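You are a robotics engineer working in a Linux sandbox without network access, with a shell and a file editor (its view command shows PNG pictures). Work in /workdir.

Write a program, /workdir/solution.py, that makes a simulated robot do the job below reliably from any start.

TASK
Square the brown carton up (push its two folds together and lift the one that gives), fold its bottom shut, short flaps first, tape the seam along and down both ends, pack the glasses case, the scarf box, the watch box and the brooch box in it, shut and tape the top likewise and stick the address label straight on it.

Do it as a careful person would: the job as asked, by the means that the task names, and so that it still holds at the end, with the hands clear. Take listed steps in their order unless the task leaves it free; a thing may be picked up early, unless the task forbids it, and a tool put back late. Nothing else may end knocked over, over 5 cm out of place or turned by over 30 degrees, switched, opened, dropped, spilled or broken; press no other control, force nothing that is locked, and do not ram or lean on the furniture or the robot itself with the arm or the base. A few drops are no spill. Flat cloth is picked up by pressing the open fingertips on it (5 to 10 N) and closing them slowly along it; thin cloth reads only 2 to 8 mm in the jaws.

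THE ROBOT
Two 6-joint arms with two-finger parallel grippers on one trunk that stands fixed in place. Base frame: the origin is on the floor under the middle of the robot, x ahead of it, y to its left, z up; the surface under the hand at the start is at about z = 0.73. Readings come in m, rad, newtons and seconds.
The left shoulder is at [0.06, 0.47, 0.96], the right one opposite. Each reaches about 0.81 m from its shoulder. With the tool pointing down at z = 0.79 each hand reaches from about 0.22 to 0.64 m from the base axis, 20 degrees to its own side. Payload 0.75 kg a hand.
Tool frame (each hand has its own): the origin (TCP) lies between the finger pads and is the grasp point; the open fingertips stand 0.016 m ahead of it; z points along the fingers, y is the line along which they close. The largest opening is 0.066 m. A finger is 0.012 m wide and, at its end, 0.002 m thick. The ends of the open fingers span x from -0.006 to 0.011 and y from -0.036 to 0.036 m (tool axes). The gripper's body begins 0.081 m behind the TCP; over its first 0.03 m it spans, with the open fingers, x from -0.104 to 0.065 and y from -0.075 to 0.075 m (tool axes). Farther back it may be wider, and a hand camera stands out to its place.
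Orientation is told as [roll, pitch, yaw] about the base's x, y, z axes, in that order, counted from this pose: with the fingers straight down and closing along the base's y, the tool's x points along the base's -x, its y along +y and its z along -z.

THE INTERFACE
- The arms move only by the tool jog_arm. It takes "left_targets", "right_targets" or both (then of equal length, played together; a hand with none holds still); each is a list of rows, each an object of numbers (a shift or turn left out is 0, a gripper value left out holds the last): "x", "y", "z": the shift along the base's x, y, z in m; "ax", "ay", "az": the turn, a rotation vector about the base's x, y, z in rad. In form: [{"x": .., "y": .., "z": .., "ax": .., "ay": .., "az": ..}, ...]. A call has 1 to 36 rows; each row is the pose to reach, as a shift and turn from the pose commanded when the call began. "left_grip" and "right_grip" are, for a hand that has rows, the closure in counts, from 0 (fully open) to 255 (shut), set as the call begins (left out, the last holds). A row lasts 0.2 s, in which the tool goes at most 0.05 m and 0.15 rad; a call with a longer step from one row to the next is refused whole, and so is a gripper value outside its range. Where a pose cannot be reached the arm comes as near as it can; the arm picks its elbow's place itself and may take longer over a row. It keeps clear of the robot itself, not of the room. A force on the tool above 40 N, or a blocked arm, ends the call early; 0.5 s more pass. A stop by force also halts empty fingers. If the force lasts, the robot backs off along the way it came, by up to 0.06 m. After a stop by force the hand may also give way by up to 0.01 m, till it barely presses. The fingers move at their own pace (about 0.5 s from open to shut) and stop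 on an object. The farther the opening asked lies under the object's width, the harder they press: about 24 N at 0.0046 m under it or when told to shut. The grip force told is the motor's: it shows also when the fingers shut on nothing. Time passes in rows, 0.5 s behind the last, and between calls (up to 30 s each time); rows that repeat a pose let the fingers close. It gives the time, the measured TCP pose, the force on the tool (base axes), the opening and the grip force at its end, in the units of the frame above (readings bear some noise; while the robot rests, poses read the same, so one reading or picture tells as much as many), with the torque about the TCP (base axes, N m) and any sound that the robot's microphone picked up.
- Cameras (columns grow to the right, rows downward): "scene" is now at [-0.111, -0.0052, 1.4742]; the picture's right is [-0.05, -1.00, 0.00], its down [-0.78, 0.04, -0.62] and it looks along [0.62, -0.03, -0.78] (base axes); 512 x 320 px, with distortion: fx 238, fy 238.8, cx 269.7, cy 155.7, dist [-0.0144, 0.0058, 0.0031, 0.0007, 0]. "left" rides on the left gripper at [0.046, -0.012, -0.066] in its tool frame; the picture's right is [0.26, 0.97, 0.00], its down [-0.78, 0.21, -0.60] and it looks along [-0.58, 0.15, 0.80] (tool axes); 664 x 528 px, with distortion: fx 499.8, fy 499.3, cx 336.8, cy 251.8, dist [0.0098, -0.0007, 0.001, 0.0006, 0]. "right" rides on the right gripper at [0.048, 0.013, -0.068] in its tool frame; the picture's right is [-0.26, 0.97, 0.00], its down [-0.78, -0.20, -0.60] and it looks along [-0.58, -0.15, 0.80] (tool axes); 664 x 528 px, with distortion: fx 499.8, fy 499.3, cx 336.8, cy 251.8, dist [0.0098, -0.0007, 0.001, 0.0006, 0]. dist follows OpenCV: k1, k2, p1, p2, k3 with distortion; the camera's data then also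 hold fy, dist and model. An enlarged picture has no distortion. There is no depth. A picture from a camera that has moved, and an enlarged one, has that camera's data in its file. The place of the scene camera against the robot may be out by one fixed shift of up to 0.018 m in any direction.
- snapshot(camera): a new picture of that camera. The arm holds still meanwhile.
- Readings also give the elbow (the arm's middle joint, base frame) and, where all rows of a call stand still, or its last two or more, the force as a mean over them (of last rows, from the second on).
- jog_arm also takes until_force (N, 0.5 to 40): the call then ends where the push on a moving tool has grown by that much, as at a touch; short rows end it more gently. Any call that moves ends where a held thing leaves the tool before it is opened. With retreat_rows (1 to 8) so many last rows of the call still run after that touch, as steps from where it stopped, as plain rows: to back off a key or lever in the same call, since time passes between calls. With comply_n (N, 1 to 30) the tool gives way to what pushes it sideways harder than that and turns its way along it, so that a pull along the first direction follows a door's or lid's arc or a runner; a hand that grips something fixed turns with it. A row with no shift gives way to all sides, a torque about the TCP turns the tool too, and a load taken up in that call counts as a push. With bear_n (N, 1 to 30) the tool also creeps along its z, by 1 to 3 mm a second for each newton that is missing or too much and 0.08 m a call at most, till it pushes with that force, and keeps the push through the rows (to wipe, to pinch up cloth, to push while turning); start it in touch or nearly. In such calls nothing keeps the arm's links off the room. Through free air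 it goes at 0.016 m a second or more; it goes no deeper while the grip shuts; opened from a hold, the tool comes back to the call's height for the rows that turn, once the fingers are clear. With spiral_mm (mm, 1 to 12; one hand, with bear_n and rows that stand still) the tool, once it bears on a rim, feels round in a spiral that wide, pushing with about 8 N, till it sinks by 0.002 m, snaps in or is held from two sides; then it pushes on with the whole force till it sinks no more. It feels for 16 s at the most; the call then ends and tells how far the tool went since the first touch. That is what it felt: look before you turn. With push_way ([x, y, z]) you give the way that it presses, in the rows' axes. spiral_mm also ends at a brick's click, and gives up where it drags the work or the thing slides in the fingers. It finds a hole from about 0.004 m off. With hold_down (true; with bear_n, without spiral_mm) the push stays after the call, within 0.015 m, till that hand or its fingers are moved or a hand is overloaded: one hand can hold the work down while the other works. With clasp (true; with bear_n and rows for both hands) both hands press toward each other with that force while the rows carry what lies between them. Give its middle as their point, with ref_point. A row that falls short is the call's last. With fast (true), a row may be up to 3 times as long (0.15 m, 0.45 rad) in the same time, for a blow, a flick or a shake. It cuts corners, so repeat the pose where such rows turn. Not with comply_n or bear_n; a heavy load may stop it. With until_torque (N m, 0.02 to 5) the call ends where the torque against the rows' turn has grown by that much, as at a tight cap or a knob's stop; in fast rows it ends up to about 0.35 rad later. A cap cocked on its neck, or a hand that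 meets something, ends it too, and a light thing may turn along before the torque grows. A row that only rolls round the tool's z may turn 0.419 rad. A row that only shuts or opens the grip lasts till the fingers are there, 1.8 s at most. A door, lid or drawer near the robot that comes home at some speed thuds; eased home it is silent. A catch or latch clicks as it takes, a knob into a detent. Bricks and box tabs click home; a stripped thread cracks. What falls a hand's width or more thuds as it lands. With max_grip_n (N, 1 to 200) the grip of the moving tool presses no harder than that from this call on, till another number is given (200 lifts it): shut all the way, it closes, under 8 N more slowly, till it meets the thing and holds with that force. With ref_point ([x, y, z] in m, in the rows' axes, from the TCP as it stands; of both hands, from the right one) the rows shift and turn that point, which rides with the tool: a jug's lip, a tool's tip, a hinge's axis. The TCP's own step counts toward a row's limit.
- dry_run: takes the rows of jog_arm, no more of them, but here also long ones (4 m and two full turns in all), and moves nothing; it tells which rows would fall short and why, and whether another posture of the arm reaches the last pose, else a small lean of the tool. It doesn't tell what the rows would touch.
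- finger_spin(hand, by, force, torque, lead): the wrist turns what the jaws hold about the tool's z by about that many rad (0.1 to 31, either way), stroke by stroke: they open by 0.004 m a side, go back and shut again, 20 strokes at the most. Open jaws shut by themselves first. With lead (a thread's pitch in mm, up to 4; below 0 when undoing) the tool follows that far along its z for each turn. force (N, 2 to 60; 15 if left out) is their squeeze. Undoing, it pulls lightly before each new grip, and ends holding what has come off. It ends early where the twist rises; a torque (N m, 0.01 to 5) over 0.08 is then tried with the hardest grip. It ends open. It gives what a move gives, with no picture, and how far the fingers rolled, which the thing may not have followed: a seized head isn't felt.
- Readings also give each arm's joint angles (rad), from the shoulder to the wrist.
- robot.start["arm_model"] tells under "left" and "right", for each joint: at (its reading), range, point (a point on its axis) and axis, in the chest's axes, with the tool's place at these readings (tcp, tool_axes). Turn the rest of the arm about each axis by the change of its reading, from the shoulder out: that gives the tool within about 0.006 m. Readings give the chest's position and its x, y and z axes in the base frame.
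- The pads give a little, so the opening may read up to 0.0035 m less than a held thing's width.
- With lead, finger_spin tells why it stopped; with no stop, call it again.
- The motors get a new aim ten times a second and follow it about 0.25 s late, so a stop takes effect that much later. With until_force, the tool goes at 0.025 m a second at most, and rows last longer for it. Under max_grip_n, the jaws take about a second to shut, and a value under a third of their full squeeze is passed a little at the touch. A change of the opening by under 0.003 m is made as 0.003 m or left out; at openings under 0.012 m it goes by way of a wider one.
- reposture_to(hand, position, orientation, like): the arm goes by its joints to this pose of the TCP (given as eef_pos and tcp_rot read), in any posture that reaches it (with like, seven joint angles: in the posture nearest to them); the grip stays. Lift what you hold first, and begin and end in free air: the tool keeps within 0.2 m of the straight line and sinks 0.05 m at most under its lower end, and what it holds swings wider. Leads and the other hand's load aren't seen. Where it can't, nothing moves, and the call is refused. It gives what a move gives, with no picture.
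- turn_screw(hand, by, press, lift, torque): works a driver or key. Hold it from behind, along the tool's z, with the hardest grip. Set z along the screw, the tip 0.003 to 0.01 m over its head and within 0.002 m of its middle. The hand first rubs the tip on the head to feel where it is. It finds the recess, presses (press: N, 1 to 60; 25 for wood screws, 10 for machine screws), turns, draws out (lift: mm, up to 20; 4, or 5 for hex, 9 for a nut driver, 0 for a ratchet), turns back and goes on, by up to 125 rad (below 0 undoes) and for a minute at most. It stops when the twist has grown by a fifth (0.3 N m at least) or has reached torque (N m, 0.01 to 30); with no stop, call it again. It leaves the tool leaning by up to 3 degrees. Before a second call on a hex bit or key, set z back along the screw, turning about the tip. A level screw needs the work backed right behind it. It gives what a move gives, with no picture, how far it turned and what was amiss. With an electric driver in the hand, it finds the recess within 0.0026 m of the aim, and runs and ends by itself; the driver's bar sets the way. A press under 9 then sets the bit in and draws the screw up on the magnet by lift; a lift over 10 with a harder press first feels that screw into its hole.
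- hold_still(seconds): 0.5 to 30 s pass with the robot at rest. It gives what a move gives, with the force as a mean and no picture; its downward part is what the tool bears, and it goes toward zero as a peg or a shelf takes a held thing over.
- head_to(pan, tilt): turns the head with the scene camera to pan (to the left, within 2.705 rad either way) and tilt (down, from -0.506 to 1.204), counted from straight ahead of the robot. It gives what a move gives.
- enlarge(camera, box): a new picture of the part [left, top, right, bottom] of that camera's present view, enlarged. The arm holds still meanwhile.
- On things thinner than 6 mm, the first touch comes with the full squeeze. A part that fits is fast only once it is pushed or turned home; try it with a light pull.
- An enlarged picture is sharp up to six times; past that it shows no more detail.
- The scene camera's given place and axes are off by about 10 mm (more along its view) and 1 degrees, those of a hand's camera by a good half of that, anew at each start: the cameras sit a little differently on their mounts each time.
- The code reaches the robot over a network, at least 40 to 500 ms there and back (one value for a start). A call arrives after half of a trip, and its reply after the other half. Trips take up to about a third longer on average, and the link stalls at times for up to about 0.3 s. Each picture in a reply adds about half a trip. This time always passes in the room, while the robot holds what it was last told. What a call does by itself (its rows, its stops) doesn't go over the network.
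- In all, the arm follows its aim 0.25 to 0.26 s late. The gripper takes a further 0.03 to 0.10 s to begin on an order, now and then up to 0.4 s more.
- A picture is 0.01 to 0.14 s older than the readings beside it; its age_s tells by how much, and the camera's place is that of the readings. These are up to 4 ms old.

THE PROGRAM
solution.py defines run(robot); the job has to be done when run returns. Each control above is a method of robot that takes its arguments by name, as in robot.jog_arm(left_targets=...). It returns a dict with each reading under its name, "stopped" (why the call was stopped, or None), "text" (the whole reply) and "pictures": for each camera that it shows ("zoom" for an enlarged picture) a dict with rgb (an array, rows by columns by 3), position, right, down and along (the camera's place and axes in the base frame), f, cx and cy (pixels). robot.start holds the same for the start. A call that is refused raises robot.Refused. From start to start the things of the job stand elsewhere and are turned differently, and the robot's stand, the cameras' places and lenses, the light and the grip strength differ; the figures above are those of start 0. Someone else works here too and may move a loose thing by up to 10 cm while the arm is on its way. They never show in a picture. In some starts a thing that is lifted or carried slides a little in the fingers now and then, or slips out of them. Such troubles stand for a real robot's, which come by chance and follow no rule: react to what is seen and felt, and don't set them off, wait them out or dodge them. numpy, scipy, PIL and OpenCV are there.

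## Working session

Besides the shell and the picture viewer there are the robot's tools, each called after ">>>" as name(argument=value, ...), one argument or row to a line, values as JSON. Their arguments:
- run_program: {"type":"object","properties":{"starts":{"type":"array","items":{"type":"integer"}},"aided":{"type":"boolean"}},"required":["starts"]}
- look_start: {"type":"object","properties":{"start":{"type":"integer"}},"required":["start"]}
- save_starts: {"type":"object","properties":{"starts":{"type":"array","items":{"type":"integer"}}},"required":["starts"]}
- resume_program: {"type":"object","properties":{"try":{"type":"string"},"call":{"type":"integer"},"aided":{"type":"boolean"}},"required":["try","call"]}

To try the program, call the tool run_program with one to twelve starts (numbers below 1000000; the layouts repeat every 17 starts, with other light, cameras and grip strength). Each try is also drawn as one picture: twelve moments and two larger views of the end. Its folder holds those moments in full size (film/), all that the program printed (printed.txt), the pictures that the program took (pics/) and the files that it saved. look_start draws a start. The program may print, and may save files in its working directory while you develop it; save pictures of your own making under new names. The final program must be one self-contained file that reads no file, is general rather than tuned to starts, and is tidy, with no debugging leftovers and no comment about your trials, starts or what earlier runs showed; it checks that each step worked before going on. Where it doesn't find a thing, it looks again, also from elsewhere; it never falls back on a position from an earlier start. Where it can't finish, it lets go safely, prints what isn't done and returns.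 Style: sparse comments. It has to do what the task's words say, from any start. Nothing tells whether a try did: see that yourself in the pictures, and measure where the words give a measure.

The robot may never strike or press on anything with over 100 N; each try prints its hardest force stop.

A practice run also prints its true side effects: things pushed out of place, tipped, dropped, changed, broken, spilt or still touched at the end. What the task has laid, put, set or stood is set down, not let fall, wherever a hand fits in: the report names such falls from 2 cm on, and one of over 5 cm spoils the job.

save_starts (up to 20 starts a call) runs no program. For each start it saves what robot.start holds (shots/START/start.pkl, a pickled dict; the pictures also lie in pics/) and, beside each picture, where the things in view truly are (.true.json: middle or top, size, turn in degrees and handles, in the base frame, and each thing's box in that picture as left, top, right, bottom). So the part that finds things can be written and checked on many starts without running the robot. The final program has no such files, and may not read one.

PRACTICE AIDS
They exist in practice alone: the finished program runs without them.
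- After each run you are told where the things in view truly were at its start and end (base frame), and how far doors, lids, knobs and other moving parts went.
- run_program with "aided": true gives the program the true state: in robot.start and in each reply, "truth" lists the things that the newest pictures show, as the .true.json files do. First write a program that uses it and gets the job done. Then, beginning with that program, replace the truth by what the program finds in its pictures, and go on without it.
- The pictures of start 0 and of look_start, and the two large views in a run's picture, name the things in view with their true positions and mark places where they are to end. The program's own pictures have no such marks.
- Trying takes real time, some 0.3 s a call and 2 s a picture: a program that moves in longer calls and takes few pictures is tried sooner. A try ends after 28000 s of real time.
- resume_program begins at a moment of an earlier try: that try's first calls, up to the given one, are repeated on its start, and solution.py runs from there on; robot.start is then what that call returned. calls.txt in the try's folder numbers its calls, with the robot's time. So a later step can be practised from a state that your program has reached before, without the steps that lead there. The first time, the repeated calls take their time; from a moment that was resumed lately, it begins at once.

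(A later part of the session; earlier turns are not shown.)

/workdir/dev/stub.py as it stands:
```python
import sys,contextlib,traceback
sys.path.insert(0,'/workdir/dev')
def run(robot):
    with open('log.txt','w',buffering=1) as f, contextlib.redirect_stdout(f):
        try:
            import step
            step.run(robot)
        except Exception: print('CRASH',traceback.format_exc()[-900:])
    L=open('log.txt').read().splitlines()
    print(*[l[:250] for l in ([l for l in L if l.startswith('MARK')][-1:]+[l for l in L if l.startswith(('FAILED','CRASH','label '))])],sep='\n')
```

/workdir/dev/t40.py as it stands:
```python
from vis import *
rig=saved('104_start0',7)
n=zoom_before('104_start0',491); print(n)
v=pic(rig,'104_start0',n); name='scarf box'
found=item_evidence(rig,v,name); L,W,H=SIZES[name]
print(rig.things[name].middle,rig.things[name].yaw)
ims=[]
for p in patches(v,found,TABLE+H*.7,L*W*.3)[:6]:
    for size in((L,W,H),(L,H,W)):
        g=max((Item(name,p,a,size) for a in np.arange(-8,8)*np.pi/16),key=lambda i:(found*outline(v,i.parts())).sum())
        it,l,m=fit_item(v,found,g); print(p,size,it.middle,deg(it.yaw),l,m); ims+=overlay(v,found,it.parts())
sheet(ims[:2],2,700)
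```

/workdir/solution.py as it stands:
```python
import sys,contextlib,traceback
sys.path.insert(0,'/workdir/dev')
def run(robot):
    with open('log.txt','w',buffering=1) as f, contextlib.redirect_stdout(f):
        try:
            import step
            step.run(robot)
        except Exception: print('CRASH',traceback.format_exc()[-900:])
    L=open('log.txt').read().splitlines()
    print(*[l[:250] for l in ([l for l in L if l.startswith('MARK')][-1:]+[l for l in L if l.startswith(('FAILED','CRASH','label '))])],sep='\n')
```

View /workdir/v/a.png

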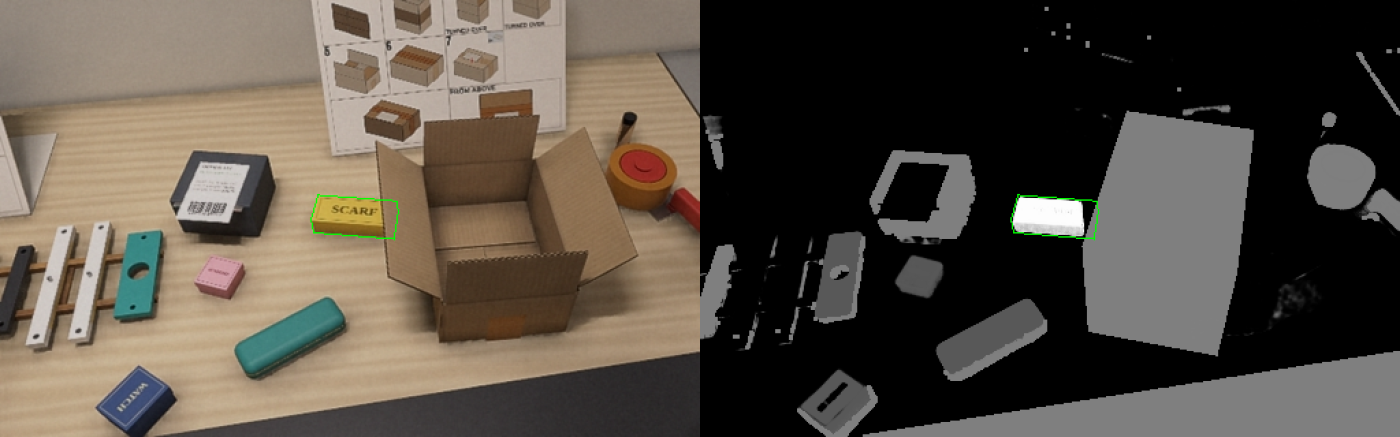

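```bash
cd /workdir/dev; sed -i "s/rig=saved('104_start0',7)/rig=saved('104_start0',[m[0][:2] for m in marks('104_start0')].index('7:'))/" t40.py; python t40.py; cd ..; cp dev/stub.py solution.py
```

```text
542_zoom
[ 0.535 -0.021  0.73 ] 1.3233206492333451
[ 0.53  -0.015  0.751] (0.125, 0.052, 0.03) [ 0.534 -0.025  0.73 ] 75.42437690324363 (np.float32(0.9804751), np.float64(0.7592395600818452)) 0.002364828806894292
[ 0.53  -0.015  0.751] (0.125, 0.03, 0.052) [ 0.523 -0.027  0.73 ] 75.32566389472305 (np.float32(0.9616407), np.float64(0.7285075129792332)) 0.0017392352126234512
```

>>> run_program(
  starts=[12,13,14,15,16,18,19,20,21,22,23,25],
  aided=true,
)

```text
start 12: the program ran to its end; ended at 1942 s after 966 calls; force stops 0; side effects: none; picture: runs/105_start12/film.png
truly, at the start (base frame, m): brown carton middle [0.526, -0.181, 0.732], turned -92.0 degrees; glasses case middle [0.4, 0.048, 0.748], turned -96.0 degrees; brown carton inside top [0.481, -0.18, 0.818], turned -92.0 degrees; scarf box middle [0.484, 0.027, 0.745], turned -84.0 degrees; watch box middle [0.38, 0.186, 0.75], turned -165.0 degrees; brooch box middle [0.299, 0.089, 0.744], turned -105.0 degrees; address label middle [0.593, 0.072, 0.805], turned -73.0 degrees; brown carton left bottom flap middle [0.437, -0.143, 0.739], turned to 0.0 degrees (shut 90.0, open 0.0); brown carton front bottom flap middle [0.432, -0.178, 0.732], turned to 0.0 degrees (shut 90.0, open 0.0); brown carton left wall middle [0.527, -0.146, 0.739], turned to 2.0 degrees (shut 90.0, open 0.0); brown carton back bottom flap middle [0.426, -0.348, 0.742], turned to 0.0 degrees (shut 90.0, open 0.0); brown carton back wall middle [0.519, -0.351, 0.742], turned to 178.0 degrees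 (shut 90.0, open 0.0); phone bridge middle [0.517, 0.245, 0.747], turned -90.0 degrees; brown carton left top flap middle [0.617, -0.149, 0.739], turned to 0.0 degrees (shut 90.0, open 0.0); label feeder middle [0.618, 0.08, 0.767], turned -73.0 degrees
truly, at the end (base frame, m): brown carton middle [0.357, -0.248, 0.782], turned 154.0 degrees; scarf box middle [0.341, -0.185, 0.752], turned -27.0 degrees; address label middle [0.411, -0.133, 0.835], turned -115.0 degrees; battery pack middle [0.342, 0.44, 0.753], turned -86.0 degrees; purple turntable middle [0.332, 0.605, 0.739], turned -90.0 degrees; red tape gun middle [0.487, -0.602, 0.759], turned 6.0 degrees; side rail middle [0.517, 0.462, 0.747], turned -90.0 degrees; side rail middle [0.517, 0.412, 0.747], turned -90.0 degrees; light bar middle [0.517, 0.361, 0.752], turned 0.0 degrees; bar rest middle [0.517, 0.35, 0.736], turned -90.0 degrees; light bar middle [0.517, 0.309, 0.752], turned 0.0 degrees; slotted post middle [0.417, 0.84, 0.817], turned -90.0 degrees; orange t-shirt middle [0.54, -0.859, 0.76], its own corners (two of the hem, then the upper outer ends) [[0.553, -0.893, 0.737], [0.557, -0.866, 0.731], [0.625, -0.801, 0.731], [0.439, -0.887, 0.731]], the middle of its top edge [0.522, -0.815, 0.732], 21% lying open; phone bridge middle [0.517, 0.245, 0.747], turned -90.0 degrees; slotted post middle [0.477, 0.84, 0.817], turned -90.0 degrees
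truly, parts that move: brown carton left bottom flap turns from 90 (shut) to 0 (open) degrees: 0 at the start, 0 to 147.7 on the way, 89.7 at the end; brown carton front bottom flap turns from 90 (shut) to 0 (open) degrees: 0 at the start, -1.5 to 90.3 on the way, 90 at the end; brown carton left wall turns from 90 (shut) to 0 (open) degrees: 2 at the start, 2 to 135 on the way, 91.2 at the end; brown carton back bottom flap turns from 90 (shut) to 0 (open) degrees: 0 at the start, -1.5 to 90.3 on the way, 90 at the end; brown carton back wall turns from 90 (shut) to 0 (open) degrees: 178 at the start, 45 to 178 on the way, 88.8 at the end; brown carton left top flap turns from 90 (shut) to 0 (open) degrees: 0 at the start, 0 to 126.2 on the way, 90 at the end; brown carton right bottom flap turns from 90 (shut) to 0 (open) degrees: -0 at the start, -0 to 147.8 on the way, 89.7 at the end; brown carton front top flap turns from 90 (shut) to 0 (open) degrees: 0 at the start, -83.6 to 90.3 on the way, 89.7 at the end
MARK 12:stick_the_label_on cpu 4 call 966 t=1942.3
label 0.9956329 [-2.711  2.54   0.   ] 0.11345376692004673

start 13: the program ran to its end; ended at 1347 s after 809 calls; force stops 0; side effects: none; picture: runs/105_start13/film.png
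truly, at the start (base frame, m): brown carton middle [0.479, -0.192, 0.732], turned -76.0 degrees; glasses case middle [0.482, 0.044, 0.748], turned -85.0 degrees; brown carton inside top [0.436, -0.203, 0.818], turned -76.0 degrees; scarf box middle [0.558, 0.075, 0.745], turned -90.0 degrees; watch box middle [0.37, 0.037, 0.75], turned 113.0 degrees; brooch box middle [0.414, 0.268, 0.744], turned 5.0 degrees; address label middle [0.659, 0.137, 0.805], turned -87.0 degrees; purple turntable middle [0.382, 0.655, 0.739], turned -90.0 degrees; brown carton left bottom flap middle [0.383, -0.18, 0.739], turned to 0.0 degrees (shut 90.0, open 0.0); brown carton front bottom flap middle [0.388, -0.215, 0.732], turned to 0.0 degrees (shut 90.0, open 0.0); slotted post middle [0.467, 0.89, 0.817], turned -90.0 degrees; brown carton left wall middle [0.47, -0.158, 0.739], turned to 2.0 degrees (shut 90.0, open 0.0); battery pack middle [0.392, 0.49, 0.753], turned -86.0 degrees; brown carton back bottom flap middle [0.43, -0.38, 0.742], turned to 0.0 degrees (shut 90.0, open 0.0); brown carton back wall middle [0.521, -0.356, 0.742], turned to 178.0 degrees (shut 90.0, open 0.0); brown carton left top flap middle [0.557, -0.136, 0.739], turned to 0.0 degrees (shut 90.0, open 0.0)
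truly, at the end (base frame, m): brown carton middle [0.384, -0.246, 0.782], turned 158.0 degrees; brown carton inside top [0.416, -0.165, 0.738], turned 158.0 degrees; scarf box middle [0.368, -0.185, 0.752], turned 159.0 degrees; address label middle [0.433, -0.126, 0.835], turned -110.0 degrees; battery pack middle [0.392, 0.49, 0.753], turned -86.0 degrees; purple turntable middle [0.382, 0.655, 0.739], turned -90.0 degrees; red tape gun middle [0.504, -0.571, 0.759], turned 10.0 degrees; side rail middle [0.567, 0.512, 0.747], turned -90.0 degrees; side rail middle [0.567, 0.462, 0.747], turned -90.0 degrees; light bar middle [0.567, 0.411, 0.752], turned 0.0 degrees; bar rest middle [0.567, 0.4, 0.736], turned -90.0 degrees; light bar middle [0.567, 0.359, 0.752], turned 0.0 degrees; phone bridge middle [0.567, 0.295, 0.747], turned -90.0 degrees; orange t-shirt middle [0.59, -0.809, 0.76], its own corners (two of the hem, then the upper outer ends) [[0.603, -0.843, 0.737], [0.607, -0.816, 0.731], [0.675, -0.751, 0.731], [0.489, -0.837, 0.731]], the middle of its top edge [0.572, -0.765, 0.732], 21% lying open
truly, parts that move: brown carton left bottom flap turns from 90 (shut) to 0 (open) degrees: 0 at the start, 0 to 147.7 on the way, 89.7 at the end; brown carton front bottom flap turns from 90 (shut) to 0 (open) degrees: 0 at the start, -1.5 to 90.3 on the way, 90 at the end; brown carton left wall turns from 90 (shut) to 0 (open) degrees: 2 at the start, 2 to 135 on the way, 92.1 at the end; brown carton back bottom flap turns from 90 (shut) to 0 (open) degrees: 0 at the start, -1.5 to 90.3 on the way, 90 at the end; brown carton back wall turns from 90 (shut) to 0 (open) degrees: 178 at the start, 45 to 178 on the way, 87.9 at the end; brown carton left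 top flap turns from 90 (shut) to 0 (open) degrees: 0 at the start, -0.7 to 126.2 on the way, 90 at the end; brown carton right bottom flap turns from 90 (shut) to 0 (open) degrees: -0 at the start, -0 to 148.4 on the way, 89.9 at the end; brown carton front top flap turns from 90 (shut) to 0 (open) degrees: 0 at the start, -84.2 to 90.3 on the way, 90 at the end
MARK 12:stick_the_label_on cpu 2 call 809 t=1346.8
label 0.989937 [-0.669  3.18   0.   ] 1.5238701195590714

start 14: the program ran to its end; ended at 431 s after 262 calls; force stops 0; side effects: none; picture: runs/105_start14/film.png
truly, at the start (base frame, m): brown carton middle [0.446, -0.089, 0.732], turned -91.0 degrees; glasses case middle [0.403, 0.155, 0.748], turned -89.0 degrees; brown carton inside top [0.402, -0.088, 0.818], turned -91.0 degrees; scarf box middle [0.5, 0.124, 0.745], turned -100.0 degrees; watch box middle [0.316, 0.108, 0.75], turned 19.0 degrees; brooch box middle [0.373, 0.298, 0.744], turned 133.0 degrees; address label middle [0.637, 0.143, 0.805], turned -112.0 degrees; brown carton front bottom flap middle [0.352, -0.087, 0.732], turned to 0.0 degrees (shut 90.0, open 0.0); brown carton left bottom flap middle [0.357, -0.052, 0.739], turned to 0.0 degrees (shut 90.0, open 0.0); brown carton back bottom flap middle [0.349, -0.257, 0.742], turned to 0.0 degrees (shut 90.0, open 0.0); brown carton left wall middle [0.447, -0.054, 0.739], turned to 2.0 degrees (shut 90.0, open 0.0); brown carton back wall middle [0.443, -0.259, 0.742], turned to 178.0 degrees (shut 90.0, open 0.0); brown carton left top flap middle [0.537, -0.055, 0.739], turned to 0.0 degrees (shut 90.0, open 0.0); brown carton front top flap middle [0.54, -0.091, 0.732], turned to 0.0 degrees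 (shut 90.0, open 0.0); brown carton back top flap middle [0.537, -0.26, 0.742], turned to 0.0 degrees (shut 90.0, open 0.0); phone bridge middle [0.517, 0.345, 0.747], turned -90.0 degrees
truly, at the end (base frame, m): brown carton middle [0.38, -0.254, 0.866], turned -23.0 degrees; glasses case middle [0.403, 0.155, 0.748], turned -89.0 degrees; brown carton inside top [0.414, -0.174, 0.911], turned -23.0 degrees; scarf box middle [0.5, 0.124, 0.745], turned -100.0 degrees; watch box middle [0.316, 0.108, 0.75], turned 19.0 degrees; brooch box middle [0.373, 0.298, 0.744], turned 133.0 degrees; address label middle [0.637, 0.143, 0.805], turned -112.0 degrees; battery pack middle [0.342, 0.54, 0.753], turned -86.0 degrees; red tape gun middle [0.419, -0.555, 0.759], turned 130.0 degrees; side rail middle [0.517, 0.512, 0.747], turned -90.0 degrees; light bar middle [0.517, 0.461, 0.752], turned 0.0 degrees; side rail middle [0.517, 0.562, 0.747], turned -90.0 degrees; purple turntable middle [0.332, 0.705, 0.739], turned -90.0 degrees; light bar middle [0.517, 0.409, 0.752], turned 0.0 degrees; bar rest middle [0.517, 0.45, 0.736], turned -90.0 degrees; orange t-shirt middle [0.54, -0.759, 0.76], its own corners (two of the hem, then the upper outer ends) [[0.553, -0.793, 0.737], [0.557, -0.766, 0.731], [0.625, -0.701, 0.731], [0.438, -0.787, 0.731]], the middle of its top edge [0.521, -0.715, 0.732], 21% lying open
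truly, parts that move: brown carton front bottom flap turns from 90 (shut) to 0 (open) degrees: 0 at the start, -1.5 to 90.3 on the way, 53.4 at the end; brown carton left bottom flap turns from 90 (shut) to 0 (open) degrees: 0 at the start, 0 to 147.7 on the way, 89.6 at the end; brown carton back bottom flap turns from 90 (shut) to 0 (open) degrees: 0 at the start, -2 to 90.3 on the way, 53.4 at the end; brown carton left wall turns from 90 (shut) to 0 (open) degrees: 2 at the start, 2 to 135 on the way, 88.8 at the end; brown carton back wall turns from 90 (shut) to 0 (open) degrees: 178 at the start, 45 to 178 on the way, 91.2 at the end; brown carton left top flap turns from 90 (shut) to 0 (open) degrees: 0 at the start, -0.1 to 0 on the way, -0.1 at the end; brown carton front top flap turns from 90 (shut) to 0 (open) degrees: 0 at the start, -0.1 to 3.6 on the way, 2.5 at the end; brown carton back top flap turns from 90 (shut) to 0 (open) degrees: 0 at the start, -1.8 to 1.2 on the way, 0.6 at the end
MARK gun call 164 t=281.6
FAILED shut and tape the bottom

start 15: the program ran to its end; ended at 1282 s after 812 calls; force stops 0; side effects: none; picture: runs/105_start15/film.png
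truly, at the start (base frame, m): brown carton middle [0.487, -0.145, 0.732], turned -90.0 degrees; glasses case middle [0.453, 0.105, 0.748], turned -89.0 degrees; brown carton inside top [0.442, -0.145, 0.818], turned -90.0 degrees; scarf box middle [0.55, 0.125, 0.745], turned 77.0 degrees; watch box middle [0.379, 0.24, 0.75], turned 13.0 degrees; brooch box middle [0.364, 0.044, 0.744], turned -54.0 degrees; address label middle [0.65, 0.115, 0.805], turned -90.0 degrees; purple turntable middle [0.382, 0.655, 0.739], turned -90.0 degrees; brown carton left bottom flap middle [0.397, -0.11, 0.739], turned to 0.0 degrees (shut 90.0, open 0.0); brown carton front bottom flap middle [0.393, -0.145, 0.732], turned to 0.0 degrees (shut 90.0, open 0.0); slotted post middle [0.467, 0.89, 0.817], turned -90.0 degrees; brown carton left wall middle [0.487, -0.11, 0.739], turned to 2.0 degrees (shut 90.0, open 0.0); brown carton back bottom flap middle [0.393, -0.315, 0.742], turned to 0.0 degrees (shut 90.0, open 0.0); slotted post middle [0.527, 0.89, 0.817], turned -90.0 degrees; battery pack middle [0.392, 0.49, 0.753], turned -86.0 degrees; brown carton back wall middle [0.487, -0.315, 0.742], turned to 178.0 degrees (shut 90.0, open 0.0)
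truly, at the end (base frame, m): brown carton middle [0.453, -0.302, 0.866], turned -17.0 degrees; glasses case middle [0.453, 0.105, 0.748], turned -89.0 degrees; brown carton inside top [0.478, -0.219, 0.911], turned -17.0 degrees; scarf box middle [0.55, 0.125, 0.745], turned 77.0 degrees; watch box middle [0.379, 0.24, 0.75], turned 13.0 degrees; brooch box middle [0.364, 0.044, 0.744], turned -54.0 degrees; address label middle [0.65, 0.115, 0.805], turned -90.0 degrees; battery pack middle [0.392, 0.49, 0.753], turned -86.0 degrees; purple turntable middle [0.382, 0.655, 0.739], turned -90.0 degrees; red tape gun middle [0.505, -0.566, 0.759], turned 12.0 degrees; side rail middle [0.567, 0.512, 0.747], turned -90.0 degrees; side rail middle [0.567, 0.462, 0.747], turned -90.0 degrees; light bar middle [0.567, 0.411, 0.752], turned 0.0 degrees; bar rest middle [0.567, 0.4, 0.736], turned -90.0 degrees; light bar middle [0.567, 0.359, 0.752], turned 0.0 degrees; brown carton front bottom flap middle [0.465, -0.26, 0.918], turned to 89.1 degrees (shut 90.0, open 0.0)
truly, parts that move: brown carton left bottom flap turns from 90 (shut) to 0 (open) degrees: 0 at the start, 0 to 148.1 on the way, 89.9 at the end; brown carton front bottom flap turns from 90 (shut) to 0 (open) degrees: 0 at the start, -1.2 to 90.3 on the way, 89.1 at the end; brown carton left wall turns from 90 (shut) to 0 (open) degrees: 2 at the start, 2 to 135 on the way, 88.3 at the end; brown carton back bottom flap turns from 90 (shut) to 0 (open) degrees: 0 at the start, -1.3 to 90.3 on the way, 90.2 at the end; brown carton back wall turns from 90 (shut) to 0 (open) degrees: 178 at the start, 45 to 178 on the way, 91.7 at the end; brown carton right bottom flap turns from 90 (shut) to 0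 (open) degrees: -0 at the start, -0 to 148.3 on the way, 89.9 at the end; brown carton left top flap turns from 90 (shut) to 0 (open) degrees: 0 at the start, 0 to 0 on the way, 0 at the end; brown carton front top flap turns from 90 (shut) to 0 (open) degrees: 0 at the start, 0 to 3 on the way, 2 at the end
MARK off call 776 t=1218.2
FAILED shut and tape the bottom

start 16: the program ran to its end; ended at 1774 s after 895 calls; force stops 0; side effects: carton front bottom is still touched; picture: runs/105_start16/film.png
truly, at the start (base frame, m): brown carton middle [0.487, -0.145, 0.732], turned -90.0 degrees; glasses case middle [0.426, 0.251, 0.748], turned -81.0 degrees; brown carton inside top [0.442, -0.145, 0.818], turned -90.0 degrees; scarf box middle [0.557, 0.106, 0.745], turned 91.0 degrees; watch box middle [0.367, 0.055, 0.75], turned -88.0 degrees; brooch box middle [0.339, 0.245, 0.744], turned 41.0 degrees; address label middle [0.65, 0.115, 0.805], turned -90.0 degrees; brown carton left bottom flap middle [0.397, -0.11, 0.739], turned to 0.0 degrees (shut 90.0, open 0.0); brown carton front bottom flap middle [0.393, -0.145, 0.732], turned to 0.0 degrees (shut 90.0, open 0.0); brown carton left wall middle [0.487, -0.11, 0.739], turned to 2.0 degrees (shut 90.0, open 0.0); brown carton back bottom flap middle [0.393, -0.315, 0.742], turned to 0.0 degrees (shut 90.0, open 0.0); brown carton left top flap middle [0.577, -0.11, 0.739], turned to 0.0 degrees (shut 90.0, open 0.0); brown carton back wall middle [0.487, -0.315, 0.742], turned to 178.0 degrees (shut 90.0, open 0.0); brown carton front top flap middle [0.581, -0.145, 0.732], turned to 0.0 degrees (shut 90.0, open 0.0); phone bridge middle [0.567, 0.295, 0.747], turned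 -90.0 degrees; label feeder middle [0.676, 0.115, 0.767], turned -90.0 degrees
truly, at the end (base frame, m): brown carton middle [0.23, -0.4, 0.836], turned -180.0 degrees; glasses case middle [0.426, 0.251, 0.748], turned -81.0 degrees; scarf box middle [0.557, 0.106, 0.745], turned 91.0 degrees; watch box middle [0.367, 0.055, 0.75], turned -88.0 degrees; brooch box middle [0.339, 0.245, 0.744], turned 41.0 degrees; address label middle [0.65, 0.115, 0.805], turned -90.0 degrees; battery pack middle [0.392, 0.49, 0.753], turned -86.0 degrees; brown carton front top flap middle [0.316, -0.399, 0.872], turned to 4.8 degrees (shut 90.0, open 0.0); brown carton right top flap middle [0.269, -0.315, 0.983], turned to 1.4 degrees (shut 90.0, open 0.0); purple turntable middle [0.382, 0.655, 0.739], turned -90.0 degrees; brown carton right wall middle [0.185, -0.313, 0.949], turned to 90.1 degrees (shut 90.0, open 0.0); red tape gun middle [0.505, -0.565, 0.759], turned 12.0 degrees; brown carton front bottom flap middle [0.183, -0.356, 0.817], turned to 88.6 degrees (shut 90.0, open 0.0); side rail middle [0.567, 0.512, 0.747], turned -90.0 degrees; side rail middle [0.567, 0.462, 0.747], turned -90.0 degrees; brown carton right bottom flap middle [0.158, -0.312, 0.892], turned to 89.7 degrees (shut 90.0, open 0.0)
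truly, parts that move: brown carton left bottom flap turns from 90 (shut) to 0 (open) degrees: 0 at the start, 0 to 148 on the way, 89.7 at the end; brown carton front bottom flap turns from 90 (shut) to 0 (open) degrees: 0 at the start, -0.9 to 90.4 on the way, 88.6 at the end; brown carton left wall turns from 90 (shut) to 0 (open) degrees: 2 at the start, 2 to 135 on the way, 90.1 at the end; brown carton back bottom flap turns from 90 (shut) to 0 (open) degrees: 0 at the start, -0.7 to 90.4 on the way, 89.7 at the end; brown carton left top flap turns from 90 (shut) to 0 (open) degrees: 0 at the start, 0 to 1.2 on the way, 1.2 at the end; brown carton back wall turns from 90 (shut) to 0 (open) degrees: 178 at the start, 45 to 178 on the way, 89.9 at the end; brown carton front top flap turns from 90 (shut) to 0 (open) degrees: 0 at the start, 0 to 7.1 on the way, 4.8 at the end; brown carton right bottom flap turns from 90 (shut) to 0 (open) degrees: -0 at the start, -0 to 146.3 on the way, 89.7 at the end
MARK 6:turn_it_upright cpu 6 call 810 t=1576.5
FAILED spread the top's long flaps

start 18: the program ran to its end; ended at 1076 s after 651 calls; force stops 1, the hardest at 40 N; side effects: none; picture: runs/105_start18/film.png
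truly, at the start (base frame, m): brown carton middle [0.437, -0.145, 0.732], turned -90.0 degrees; glasses case middle [0.403, 0.105, 0.748], turned -89.0 degrees; brown carton inside top [0.392, -0.145, 0.818], turned -90.0 degrees; scarf box middle [0.487, 0.105, 0.745], turned -92.0 degrees; watch box middle [0.303, 0.233, 0.75], turned -132.0 degrees; brooch box middle [0.282, 0.145, 0.744], turned -100.0 degrees; address label middle [0.6, 0.115, 0.805], turned -90.0 degrees; brown carton left bottom flap middle [0.347, -0.11, 0.739], turned to 0.0 degrees (shut 90.0, open 0.0); brown carton front bottom flap middle [0.343, -0.145, 0.732], turned to 0.0 degrees (shut 90.0, open 0.0); brown carton left wall middle [0.437, -0.11, 0.739], turned to 2.0 degrees (shut 90.0, open 0.0); brown carton left top flap middle [0.527, -0.11, 0.739], turned to 0.0 degrees (shut 90.0, open 0.0); brown carton back bottom flap middle [0.343, -0.315, 0.742], turned to 0.0 degrees (shut 90.0, open 0.0); brown carton front top flap middle [0.531, -0.145, 0.732], turned to 0.0 degrees (shut 90.0, open 0.0); brown carton back wall middle [0.437, -0.315, 0.742], turned to 178.0 degrees (shut 90.0, open 0.0); brown carton back top flap middle [0.531, -0.315, 0.742], turned to 0.0 degrees (shut 90.0, open 0.0); phone bridge middle [0.517, 0.295, 0.747], turned -90.0 degrees
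truly, at the end (base frame, m): brown carton middle [0.395, -0.287, 0.866], turned -22.0 degrees; glasses case middle [0.403, 0.105, 0.748], turned -89.0 degrees; brown carton inside top [0.428, -0.207, 0.911], turned -22.0 degrees; scarf box middle [0.487, 0.105, 0.745], turned -92.0 degrees; watch box middle [0.303, 0.233, 0.75], turned -132.0 degrees; brooch box middle [0.282, 0.145, 0.744], turned -100.0 degrees; address label middle [0.6, 0.115, 0.805], turned -90.0 degrees; battery pack middle [0.342, 0.49, 0.753], turned -86.0 degrees; purple turntable middle [0.332, 0.655, 0.739], turned -90.0 degrees; side rail middle [0.517, 0.512, 0.747], turned -90.0 degrees; side rail middle [0.517, 0.462, 0.747], turned -90.0 degrees; light bar middle [0.517, 0.411, 0.752], turned 0.0 degrees; bar rest middle [0.517, 0.4, 0.736], turned -90.0 degrees; light bar middle [0.517, 0.359, 0.752], turned 0.0 degrees; orange t-shirt middle [0.54, -0.809, 0.76], its own corners (two of the hem, then the upper outer ends) [[0.553, -0.843, 0.737], [0.557, -0.816, 0.731], [0.625, -0.751, 0.731], [0.439, -0.837, 0.731]], the middle of its top edge [0.522, -0.765, 0.732], 21% lying open; phone bridge middle [0.517, 0.295, 0.747], turned -90.0 degrees
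truly, parts that move: brown carton left bottom flap turns from 90 (shut) to 0 (open) degrees: 0 at the start, 0 to 148 on the way, 89.8 at the end; brown carton front bottom flap turns from 90 (shut) to 0 (open) degrees: 0 at the start, -1.5 to 90.3 on the way, 89.1 at the end; brown carton left wall turns from 90 (shut) to 0 (open) degrees: 2 at the start, 2 to 135 on the way, 88.7 at the end; brown carton left top flap turns from 90 (shut) to 0 (open) degrees: 0 at the start, 0 to 0.1 on the way, 0.1 at the end; brown carton back bottom flap turns from 90 (shut) to 0 (open) degrees: 0 at the start, -2.1 to 90.3 on the way, 90.1 at the end; brown carton front top flap turns from 90 (shut) to 0 (open) degrees: 0 at the start, 0 to 3.3 on the way, 1.6 at the end; brown carton back wall turns from 90 (shut) to 0 (open) degrees: 178 at the start, 45 to 178 on the way, 91.3 at the end; brown carton back top flap turns from 90 (shut) to 0 (open) degrees: 0 at the start, -12.6 to 1.4 on the way, -0.4 at the end
MARK gun call 626 t=1027.0
FAILED shut and tape the bottom

start 19: the program ran to its end; ended at 417 s after 257 calls; force stops 0; side effects: none; picture: runs/105_start19/film.png
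truly, at the start (base frame, m): brown carton middle [0.438, -0.085, 0.732], turned -83.0 degrees; glasses case middle [0.473, 0.186, 0.748], turned -87.0 degrees; brown carton inside top [0.393, -0.09, 0.818], turned -83.0 degrees; scarf box middle [0.594, 0.141, 0.745], turned 84.0 degrees; watch box middle [0.358, 0.124, 0.75], turned -149.0 degrees; brooch box middle [0.435, 0.317, 0.744], turned -166.0 degrees; address label middle [0.686, 0.183, 0.805], turned -101.0 degrees; purple turntable middle [0.382, 0.705, 0.739], turned -90.0 degrees; brown carton left bottom flap middle [0.344, -0.061, 0.739], turned to 0.0 degrees (shut 90.0, open 0.0); brown carton front bottom flap middle [0.344, -0.096, 0.732], turned to 0.0 degrees (shut 90.0, open 0.0); brown carton left wall middle [0.433, -0.05, 0.739], turned to 2.0 degrees (shut 90.0, open 0.0); slotted post middle [0.467, 0.94, 0.817], turned -90.0 degrees; brown carton back bottom flap middle [0.364, -0.265, 0.742], turned to 0.0 degrees (shut 90.0, open 0.0); battery pack middle [0.392, 0.54, 0.753], turned -86.0 degrees; brown carton back wall middle [0.458, -0.254, 0.742], turned to 178.0 degrees (shut 90.0, open 0.0); slotted post middle [0.527, 0.94, 0.817], turned -90.0 degrees
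truly, at the end (base frame, m): brown carton middle [0.38, -0.258, 0.866], turned -22.0 degrees; glasses case middle [0.473, 0.186, 0.748], turned -87.0 degrees; brown carton inside top [0.413, -0.178, 0.911], turned -22.0 degrees; scarf box middle [0.594, 0.141, 0.745], turned 84.0 degrees; watch box middle [0.358, 0.124, 0.75], turned -149.0 degrees; brooch box middle [0.435, 0.317, 0.744], turned -166.0 degrees; address label middle [0.686, 0.183, 0.805], turned -101.0 degrees; red tape gun middle [0.374, -0.643, 0.757], turned 83.0 degrees; battery pack middle [0.392, 0.54, 0.753], turned -86.0 degrees; purple turntable middle [0.382, 0.705, 0.739], turned -90.0 degrees; side rail middle [0.567, 0.512, 0.747], turned -90.0 degrees; light bar middle [0.567, 0.461, 0.752], turned 0.0 degrees; side rail middle [0.567, 0.562, 0.747], turned -90.0 degrees; light bar middle [0.567, 0.409, 0.752], turned 0.0 degrees; bar rest middle [0.567, 0.45, 0.736], turned -90.0 degrees; phone bridge middle [0.567, 0.345, 0.747], turned -90.0 degrees
truly, parts that move: brown carton left bottom flap turns from 90 (shut) to 0 (open) degrees: 0 at the start, 0 to 146.2 on the way, 88.7 at the end; brown carton front bottom flap turns from 90 (shut) to 0 (open) degrees: 0 at the start, -3.5 to 90.4 on the way, 53.5 at the end; brown carton left wall turns from 90 (shut) to 0 (open) degrees: 2 at the start, 2 to 135 on the way, 89.3 at the end; brown carton back bottom flap turns from 90 (shut) to 0 (open) degrees: 0 at the start, -4.8 to 90.4 on the way, 53.4 at the end; brown carton back wall turns from 90 (shut) to 0 (open) degrees: 178 at the start, 45 to 178 on the way, 90.7 at the end; brown carton left top flap turns from 90 (shut) to 0 (open) degrees: 0 at the start, 0 to 0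 on the way, 0 at the end; brown carton front top flap turns from 90 (shut) to 0 (open) degrees: 0 at the start, -0.1 to 4.7 on the way, 1.6 at the end; brown carton right bottom flap turns from 90 (shut) to 0 (open) degrees: -0 at the start, -0 to 148.2 on the way, 89.7 at the end
MARK gun call 163 t=274.6
FAILED shut and tape the bottom

start 20: the program ran to its end; ended at 1533 s after 803 calls; force stops 0; side effects: none; picture: runs/105_start20/film.png
truly, at the start (base frame, m): brown carton middle [0.487, -0.145, 0.732], turned -90.0 degrees; glasses case middle [0.453, 0.105, 0.748], turned -89.0 degrees; brown carton inside top [0.442, -0.145, 0.818], turned -90.0 degrees; scarf box middle [0.537, 0.105, 0.745], turned -92.0 degrees; watch box middle [0.367, 0.055, 0.75], turned -88.0 degrees; brooch box middle [0.39, 0.233, 0.744], turned 113.0 degrees; address label middle [0.65, 0.115, 0.805], turned -90.0 degrees; brown carton front bottom flap middle [0.393, -0.145, 0.732], turned to 0.0 degrees (shut 90.0, open 0.0); brown carton left bottom flap middle [0.397, -0.11, 0.739], turned to 0.0 degrees (shut 90.0, open 0.0); brown carton back bottom flap middle [0.393, -0.315, 0.742], turned to 0.0 degrees (shut 90.0, open 0.0); brown carton left wall middle [0.487, -0.11, 0.739], turned to 2.0 degrees (shut 90.0, open 0.0); brown carton back wall middle [0.487, -0.315, 0.742], turned to 178.0 degrees (shut 90.0, open 0.0); brown carton left top flap middle [0.577, -0.11, 0.739], turned to 0.0 degrees (shut 90.0, open 0.0); brown carton front top flap middle [0.581, -0.145, 0.732], turned to 0.0 degrees (shut 90.0, open 0.0); brown carton back top flap middle [0.581, -0.315, 0.742], turned to 0.0 degrees (shut 90.0, open 0.0); phone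 bridge middle [0.567, 0.295, 0.747], turned -90.0 degrees
truly, at the end (base frame, m): brown carton middle [0.384, -0.245, 0.782], turned 154.0 degrees; brown carton inside top [0.422, -0.168, 0.738], turned 154.0 degrees; scarf box middle [0.368, -0.183, 0.752], turned -26.0 degrees; address label middle [0.44, -0.129, 0.835], turned -114.0 degrees; battery pack middle [0.392, 0.49, 0.753], turned -86.0 degrees; purple turntable middle [0.382, 0.655, 0.739], turned -90.0 degrees; red tape gun middle [0.509, -0.559, 0.759], turned 10.0 degrees; side rail middle [0.567, 0.512, 0.747], turned -90.0 degrees; side rail middle [0.567, 0.462, 0.747], turned -90.0 degrees; light bar middle [0.567, 0.411, 0.752], turned 0.0 degrees; bar rest middle [0.567, 0.4, 0.736], turned -90.0 degrees; light bar middle [0.567, 0.359, 0.752], turned 0.0 degrees; orange t-shirt middle [0.59, -0.809, 0.76], its own corners (two of the hem, then the upper outer ends) [[0.603, -0.843, 0.737], [0.607, -0.816, 0.731], [0.675, -0.751, 0.731], [0.489, -0.837, 0.731]], the middle of its top edge [0.572, -0.765, 0.732], 21% lying open; phone bridge middle [0.567, 0.295, 0.747], turned -90.0 degrees
truly, parts that move: brown carton front bottom flap turns from 90 (shut) to 0 (open) degrees: 0 at the start, -10.6 to 90.4 on the way, 90 at the end; brown carton left bottom flap turns from 90 (shut) to 0 (open) degrees: 0 at the start, 0 to 148.3 on the way, 89.7 at the end; brown carton back bottom flap turns from 90 (shut) to 0 (open) degrees: 0 at the start, -10.3 to 90.4 on the way, 90 at the end; brown carton left wall turns from 90 (shut) to 0 (open) degrees: 2 at the start, 2 to 135 on the way, 89.8 at the end; brown carton back wall turns from 90 (shut) to 0 (open) degrees: 178 at the start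, 45 to 178 on the way, 90.2 at the end; brown carton left top flap turns from 90 (shut) to 0 (open) degrees: 0 at the start, -1.2 to 126.2 on the way, 90 at the end; brown carton front top flap turns from 90 (shut) to 0 (open) degrees: 0 at the start, -83.3 to 90.3 on the way, 89.9 at the end; brown carton back top flap turns from 90 (shut) to 0 (open) degrees: 0 at the start, -82.8 to 90.3 on the way, 90.2 at the end
MARK 12:stick_the_label_on cpu 3 call 803 t=1532.6
label 0.9888781 [0.576 3.078 0.   ] 1.8759010459947723

start 21: the program ran to its end; ended at 1552 s after 932 calls; force stops 0; side effects: none; picture: runs/105_start21/film.png
truly, at the start (base frame, m): brown carton middle [0.379, -0.094, 0.732], turned -95.0 degrees; glasses case middle [0.4, 0.134, 0.748], turned -91.0 degrees; brown carton inside top [0.335, -0.09, 0.818], turned -95.0 degrees; scarf box middle [0.497, 0.223, 0.745], turned 97.0 degrees; watch box middle [0.313, 0.092, 0.75], turned -47.0 degrees; brooch box middle [0.367, 0.29, 0.744], turned 105.0 degrees; address label middle [0.609, 0.095, 0.805], turned -60.0 degrees; brown carton front bottom flap middle [0.286, -0.085, 0.732], turned to 0.0 degrees (shut 90.0, open 0.0); brown carton left bottom flap middle [0.293, -0.051, 0.739], turned to 0.0 degrees (shut 90.0, open 0.0); brown carton left wall middle [0.382, -0.059, 0.739], turned to 2.0 degrees (shut 90.0, open 0.0); brown carton back bottom flap middle [0.269, -0.255, 0.742], turned to 0.0 degrees (shut 90.0, open 0.0); brown carton back wall middle [0.363, -0.264, 0.742], turned to 178.0 degrees (shut 90.0, open 0.0); brown carton left top flap middle [0.472, -0.068, 0.739], turned to 0.0 degrees (shut 90.0, open 0.0); brown carton front top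 flap middle [0.472, -0.103, 0.732], turned to 0.0 degrees (shut 90.0, open 0.0); phone bridge middle [0.517, 0.345, 0.747], turned -90.0 degrees; brown carton back top flap middle [0.456, -0.272, 0.742], turned to 0.0 degrees (shut 90.0, open 0.0)
truly, at the end (base frame, m): brown carton middle [0.373, -0.239, 0.782], turned 159.0 degrees; scarf box middle [0.356, -0.179, 0.752], turned -21.0 degrees; address label middle [0.418, -0.115, 0.835], turned -110.0 degrees; battery pack middle [0.342, 0.54, 0.753], turned -86.0 degrees; side rail middle [0.517, 0.512, 0.747], turned -90.0 degrees; light bar middle [0.517, 0.461, 0.752], turned 0.0 degrees; side rail middle [0.517, 0.562, 0.747], turned -90.0 degrees; purple turntable middle [0.332, 0.705, 0.739], turned -90.0 degrees; light bar middle [0.517, 0.409, 0.752], turned 0.0 degrees; bar rest middle [0.517, 0.45, 0.736], turned -90.0 degrees; orange t-shirt middle [0.54, -0.759, 0.76], its own corners (two of the hem, then the upper outer ends) [[0.553, -0.793, 0.737], [0.557, -0.766, 0.731], [0.625, -0.701, 0.731], [0.439, -0.787, 0.731]], the middle of its top edge [0.522, -0.715, 0.732], 21% lying open; phone bridge middle [0.517, 0.345, 0.747], turned -90.0 degrees; red tape gun middle [0.545, -0.468, 0.759], turned 19.0 degrees
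truly, parts that move: brown carton front bottom flap turns from 90 (shut) to 0 (open) degrees: 0 at the start, -1.5 to 90.5 on the way, 90 at the end; brown carton left bottom flap turns from 90 (shut) to 0 (open) degrees: 0 at the start, 0 to 147.9 on the way, 89.7 at the end; brown carton left wall turns from 90 (shut) to 0 (open) degrees: 2 at the start, 2 to 135 on the way, 89.7 at the end; brown carton back bottom flap turns from 90 (shut) to 0 (open) degrees: 0 at the start, -1.7 to 90.5 on the way, 90 at the end; brown carton back wall turns from 90 (shut) to 0 (open) degrees: 178 at the start, 45 to 178 on the way, 90.3 at the end; brown carton left top flap turns from 90 (shut) to 0 (open) degrees: 0 at the start, 0 to 124.7 on the way, 90 at the end; brown carton front top flap turns from 90 (shut) to 0 (open) degrees: 0 at the start, -83.9 to 90.3 on the way, 89.9 at the end; brown carton back top flap turns from 90 (shut) to 0 (open) degrees: 0 at the start, -81.3 to 90.3 on the way, 90.3 at the end
MARK 12:stick_the_label_on cpu 3 call 932 t=1551.6
label 0.9889 [1.346 3.621 0.   ] 0.8847235057787973

start 22: the program ran to its end; ended at 1397 s after 752 calls; force stops 1, the hardest at 44 N; side effects: none; picture: runs/105_start22/film.png
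truly, at the start (base frame, m): brown carton middle [0.487, -0.145, 0.732], turned -90.0 degrees; glasses case middle [0.453, 0.105, 0.748], turned -89.0 degrees; brown carton inside top [0.442, -0.145, 0.818], turned -90.0 degrees; scarf box middle [0.537, 0.105, 0.745], turned -92.0 degrees; watch box middle [0.367, 0.055, 0.75], turned -88.0 degrees; brooch box middle [0.369, 0.221, 0.744], turned -39.0 degrees; address label middle [0.65, 0.115, 0.805], turned -90.0 degrees; brown carton left bottom flap middle [0.397, -0.11, 0.739], turned to 0.0 degrees (shut 90.0, open 0.0); brown carton front bottom flap middle [0.393, -0.145, 0.732], turned to 0.0 degrees (shut 90.0, open 0.0); brown carton back bottom flap middle [0.393, -0.315, 0.742], turned to 0.0 degrees (shut 90.0, open 0.0); brown carton left wall middle [0.487, -0.11, 0.739], turned to 2.0 degrees (shut 90.0, open 0.0); phone bridge middle [0.567, 0.295, 0.747], turned -90.0 degrees; brown carton back wall middle [0.487, -0.315, 0.742], turned to 178.0 degrees (shut 90.0, open 0.0); brown carton left top flap middle [0.577, -0.11, 0.739], turned to 0.0 degrees (shut 90.0, open 0.0); label feeder middle [0.676, 0.115, 0.767], turned -90.0 degrees; brown carton front top flap middle [0.581, -0.145, 0.732], turned to 0.0 degrees (shut 90.0, open 0.0)
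truly, at the end (base frame, m): brown carton middle [0.374, -0.522, 0.866], turned -6.0 degrees; glasses case middle [0.449, 0.106, 0.748], turned -92.0 degrees; brown carton inside top [0.382, -0.435, 0.911], turned -6.0 degrees; scarf box middle [0.537, 0.105, 0.745], turned -92.0 degrees; watch box middle [0.367, 0.056, 0.75], turned -89.0 degrees; brooch box middle [0.369, 0.221, 0.744], turned -39.0 degrees; address label middle [0.65, 0.115, 0.805], turned -90.0 degrees; brown carton front bottom flap middle [0.378, -0.479, 0.918], turned to 89.1 degrees (shut 90.0, open 0.0); brown carton left bottom flap middle [0.301, -0.426, 0.913], turned to 89.7 degrees (shut 90.0, open 0.0); red tape gun middle [0.354, -0.623, 0.759], turned 154.0 degrees; brown carton left wall middle [0.258, -0.423, 0.866], turned to 92.0 degrees (shut 90.0, open 0.0); battery pack middle [0.392, 0.49, 0.753], turned -86.0 degrees; brown carton back bottom flap middle [0.381, -0.391, 0.917], turned to 90.0 degrees (shut 90.0, open 0.0); brown carton front top flap middle [0.374, -0.517, 0.773], turned to 6.2 degrees (shut 90.0, open 0.0); purple turntable middle [0.382, 0.655, 0.739], turned -90.0 degrees; brown carton left top flap middle [0.259, -0.423, 0.776], turned to 1.2 degrees (shut 90.0, open 0.0)
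truly, parts that move: brown carton left bottom flap turns from 90 (shut) to 0 (open) degrees: 0 at the start, 0 to 148.2 on the way, 89.7 at the end; brown carton front bottom flap turns from 90 (shut) to 0 (open) degrees: 0 at the start, -1.7 to 90.3 on the way, 89.1 at the end; brown carton back bottom flap turns from 90 (shut) to 0 (open) degrees: 0 at the start, -2.6 to 90.3 on the way, 90 at the end; brown carton left wall turns from 90 (shut) to 0 (open) degrees: 2 at the start, 2 to 135 on the way, 92 at the end; brown carton back wall turns from 90 (shut) to 0 (open) degrees: 178 at the start, 45 to 178 on the way, 88 at the end; brown carton left top flap turns from 90 (shut) to 0 (open) degrees: 0 at the start, -0.1 to 1.2 on the way, 1.2 at the end; brown carton front top flap turns from 90 (shut) to 0 (open) degrees: 0 at the start, 0 to 6.3 on the way, 6.2 at the end; brown carton right bottom flap turns from 90 (shut) to 0 (open) degrees: -0 at the start, -0 to 147.2 on the way, 89.7 at the end
MARK gun call 730 t=1343.6
FAILED shut and tape the bottom

start 23: the program ran to its end; ended at 1818 s after 1027 calls; force stops 0; side effects: none; picture: runs/105_start23/film.png
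truly, at the start (base frame, m): brown carton middle [0.487, -0.145, 0.732], turned -90.0 degrees; glasses case middle [0.453, 0.105, 0.748], turned -89.0 degrees; brown carton inside top [0.442, -0.145, 0.818], turned -90.0 degrees; scarf box middle [0.554, 0.086, 0.745], turned -89.0 degrees; watch box middle [0.367, 0.055, 0.75], turned -88.0 degrees; brooch box middle [0.336, 0.226, 0.744], turned 38.0 degrees; address label middle [0.65, 0.115, 0.805], turned -90.0 degrees; brown carton front bottom flap middle [0.393, -0.145, 0.732], turned to 0.0 degrees (shut 90.0, open 0.0); brown carton back bottom flap middle [0.393, -0.315, 0.742], turned to 0.0 degrees (shut 90.0, open 0.0); brown carton left bottom flap middle [0.397, -0.11, 0.739], turned to 0.0 degrees (shut 90.0, open 0.0); brown carton back wall middle [0.487, -0.315, 0.742], turned to 178.0 degrees (shut 90.0, open 0.0); brown carton left wall middle [0.487, -0.11, 0.739], turned to 2.0 degrees (shut 90.0, open 0.0); phone bridge middle [0.567, 0.295, 0.747], turned -90.0 degrees; brown carton front top flap middle [0.581, -0.145, 0.732], turned to 0.0 degrees (shut 90.0, open 0.0); brown carton back top flap middle [0.581, -0.315, 0.742], turned to 0.0 degrees (shut 90.0, open 0.0); brown carton left top flap middle [0.577, -0.11, 0.739], turned to 0.0 degrees (shut 90.0, open 0.0)
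truly, at the end (base frame, m): brown carton middle [0.375, -0.246, 0.782], turned 155.0 degrees; brown carton inside top [0.411, -0.167, 0.738], turned 155.0 degrees; scarf box middle [0.365, -0.189, 0.752], turned 156.0 degrees; address label middle [0.433, -0.125, 0.835], turned -111.0 degrees; battery pack middle [0.392, 0.49, 0.753], turned -86.0 degrees; purple turntable middle [0.382, 0.655, 0.739], turned -90.0 degrees; side rail middle [0.567, 0.512, 0.747], turned -90.0 degrees; side rail middle [0.567, 0.462, 0.747], turned -90.0 degrees; red tape gun middle [0.522, -0.569, 0.759], turned 11.0 degrees; light bar middle [0.567, 0.411, 0.752], turned 0.0 degrees; bar rest middle [0.567, 0.4, 0.736], turned -90.0 degrees; light bar middle [0.567, 0.359, 0.752], turned 0.0 degrees; phone bridge middle [0.567, 0.295, 0.747], turned -90.0 degrees; orange t-shirt middle [0.59, -0.809, 0.76], its own corners (two of the hem, then the upper outer ends) [[0.603, -0.843, 0.737], [0.607, -0.816, 0.731], [0.675, -0.751, 0.731], [0.489, -0.837, 0.731]], the middle of its top edge [0.572, -0.765, 0.732], 21% lying open
truly, parts that move: brown carton front bottom flap turns from 90 (shut) to 0 (open) degrees: 0 at the start, -1.5 to 90.4 on the way, 90 at the end; brown carton back bottom flap turns from 90 (shut) to 0 (open) degrees: 0 at the start, -1.5 to 90.4 on the way, 90 at the end; brown carton left bottom flap turns from 90 (shut) to 0 (open) degrees: 0 at the start, 0 to 148.2 on the way, 89.7 at the end; brown carton back wall turns from 90 (shut) to 0 (open) degrees: 178 at the start, 45 to 178 on the way, 89.1 at the end; brown carton left wall turns from 90 (shut) to 0 (open) degrees: 2 at the start, 2 to 135 on the way, 90.9 at the end; brown carton front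 top flap turns from 90 (shut) to 0 (open) degrees: 0 at the start, -84.6 to 90.3 on the way, 89.9 at the end; brown carton back top flap turns from 90 (shut) to 0 (open) degrees: 0 at the start, -82.7 to 90.3 on the way, 90.3 at the end; brown carton left top flap turns from 90 (shut) to 0 (open) degrees: 0 at the start, -1.5 to 126.2 on the way, 90 at the end
MARK 12:stick_the_label_on cpu 3 call 1027 t=1818.0
label 0.9849933 [4.138 6.161 0.   ] 2.8734413774698284

start 25: the program ran to its end; ended at 1202 s after 590 calls; force stops 0; side effects: none; picture: runs/105_start25/film.png
truly, at the start (base frame, m): brown carton middle [0.487, -0.145, 0.732], turned -90.0 degrees; glasses case middle [0.451, 0.083, 0.748], turned 80.0 degrees; brown carton inside top [0.442, -0.145, 0.818], turned -90.0 degrees; scarf box middle [0.565, 0.132, 0.745], turned 87.0 degrees; watch box middle [0.367, 0.055, 0.75], turned -88.0 degrees; brooch box middle [0.34, 0.246, 0.744], turned -116.0 degrees; address label middle [0.65, 0.115, 0.805], turned -90.0 degrees; brown carton left bottom flap middle [0.397, -0.11, 0.739], turned to 0.0 degrees (shut 90.0, open 0.0); brown carton front bottom flap middle [0.393, -0.145, 0.732], turned to 0.0 degrees (shut 90.0, open 0.0); phone bridge middle [0.567, 0.295, 0.747], turned -90.0 degrees; brown carton left wall middle [0.487, -0.11, 0.739], turned to 2.0 degrees (shut 90.0, open 0.0); brown carton back bottom flap middle [0.393, -0.315, 0.742], turned to 0.0 degrees (shut 90.0, open 0.0); label feeder middle [0.676, 0.115, 0.767], turned -90.0 degrees; light bar middle [0.567, 0.359, 0.752], turned 0.0 degrees; brown carton back wall middle [0.487, -0.315, 0.742], turned to 178.0 degrees (shut 90.0, open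 0.0); brown carton left top flap middle [0.577, -0.11, 0.739], turned to 0.0 degrees (shut 90.0, open 0.0)
truly, at the end (base frame, m): brown carton middle [0.498, -0.161, 0.732], turned -74.0 degrees; glasses case middle [0.451, 0.1, 0.748], turned 82.0 degrees; brown carton inside top [0.455, -0.173, 0.818], turned -74.0 degrees; scarf box middle [0.565, 0.132, 0.745], turned 87.0 degrees; watch box middle [0.367, 0.055, 0.75], turned -88.0 degrees; brooch box middle [0.34, 0.246, 0.744], turned -116.0 degrees; address label middle [0.65, 0.115, 0.805], turned -90.0 degrees; battery pack middle [0.392, 0.49, 0.753], turned -86.0 degrees; purple turntable middle [0.382, 0.655, 0.739], turned -90.0 degrees; red tape gun middle [0.501, -0.568, 0.759], turned 9.0 degrees; side rail middle [0.567, 0.512, 0.747], turned -90.0 degrees; side rail middle [0.567, 0.462, 0.747], turned -90.0 degrees; light bar middle [0.567, 0.411, 0.752], turned 0.0 degrees; bar rest middle [0.567, 0.4, 0.736], turned -90.0 degrees; light bar middle [0.567, 0.359, 0.752], turned 0.0 degrees; brown carton right bottom flap middle [0.467, -0.383, 0.735], turned to 0.0 degrees (shut 90.0, open 0.0)
truly, parts that move: brown carton left bottom flap turns from 90 (shut) to 0 (open) degrees: 0 at the start, 0 to 0 on the way, 0 at the end; brown carton front bottom flap turns from 90 (shut) to 0 (open) degrees: 0 at the start, 0 to 0 on the way, 0 at the end; brown carton left wall turns from 90 (shut) to 0 (open) degrees: 2 at the start, 2 to 2 on the way, 2 at the end; brown carton back bottom flap turns from 90 (shut) to 0 (open) degrees: 0 at the start, 0 to 0 on the way, 0 at the end; brown carton back wall turns from 90 (shut) to 0 (open) degrees: 178 at the start, 178 to 178 on the way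, 178 at the end; brown carton left top flap turns from 90 (shut) to 0 (open) degrees: 0 at the start, 0 to 0 on the way, 0 at the end; brown carton right bottom flap turns from 90 (shut) to 0 (open) degrees: -0 at the start, -0 to -0 on the way, 0 at the end; brown carton front top flap turns from 90 (shut) to 0 (open) degrees: 0 at the start, 0 to 0 on the way, 0 at the end
MARK 0:find_the_things cpu 10 call 47 t=94.2
FAILED square the carton up
```

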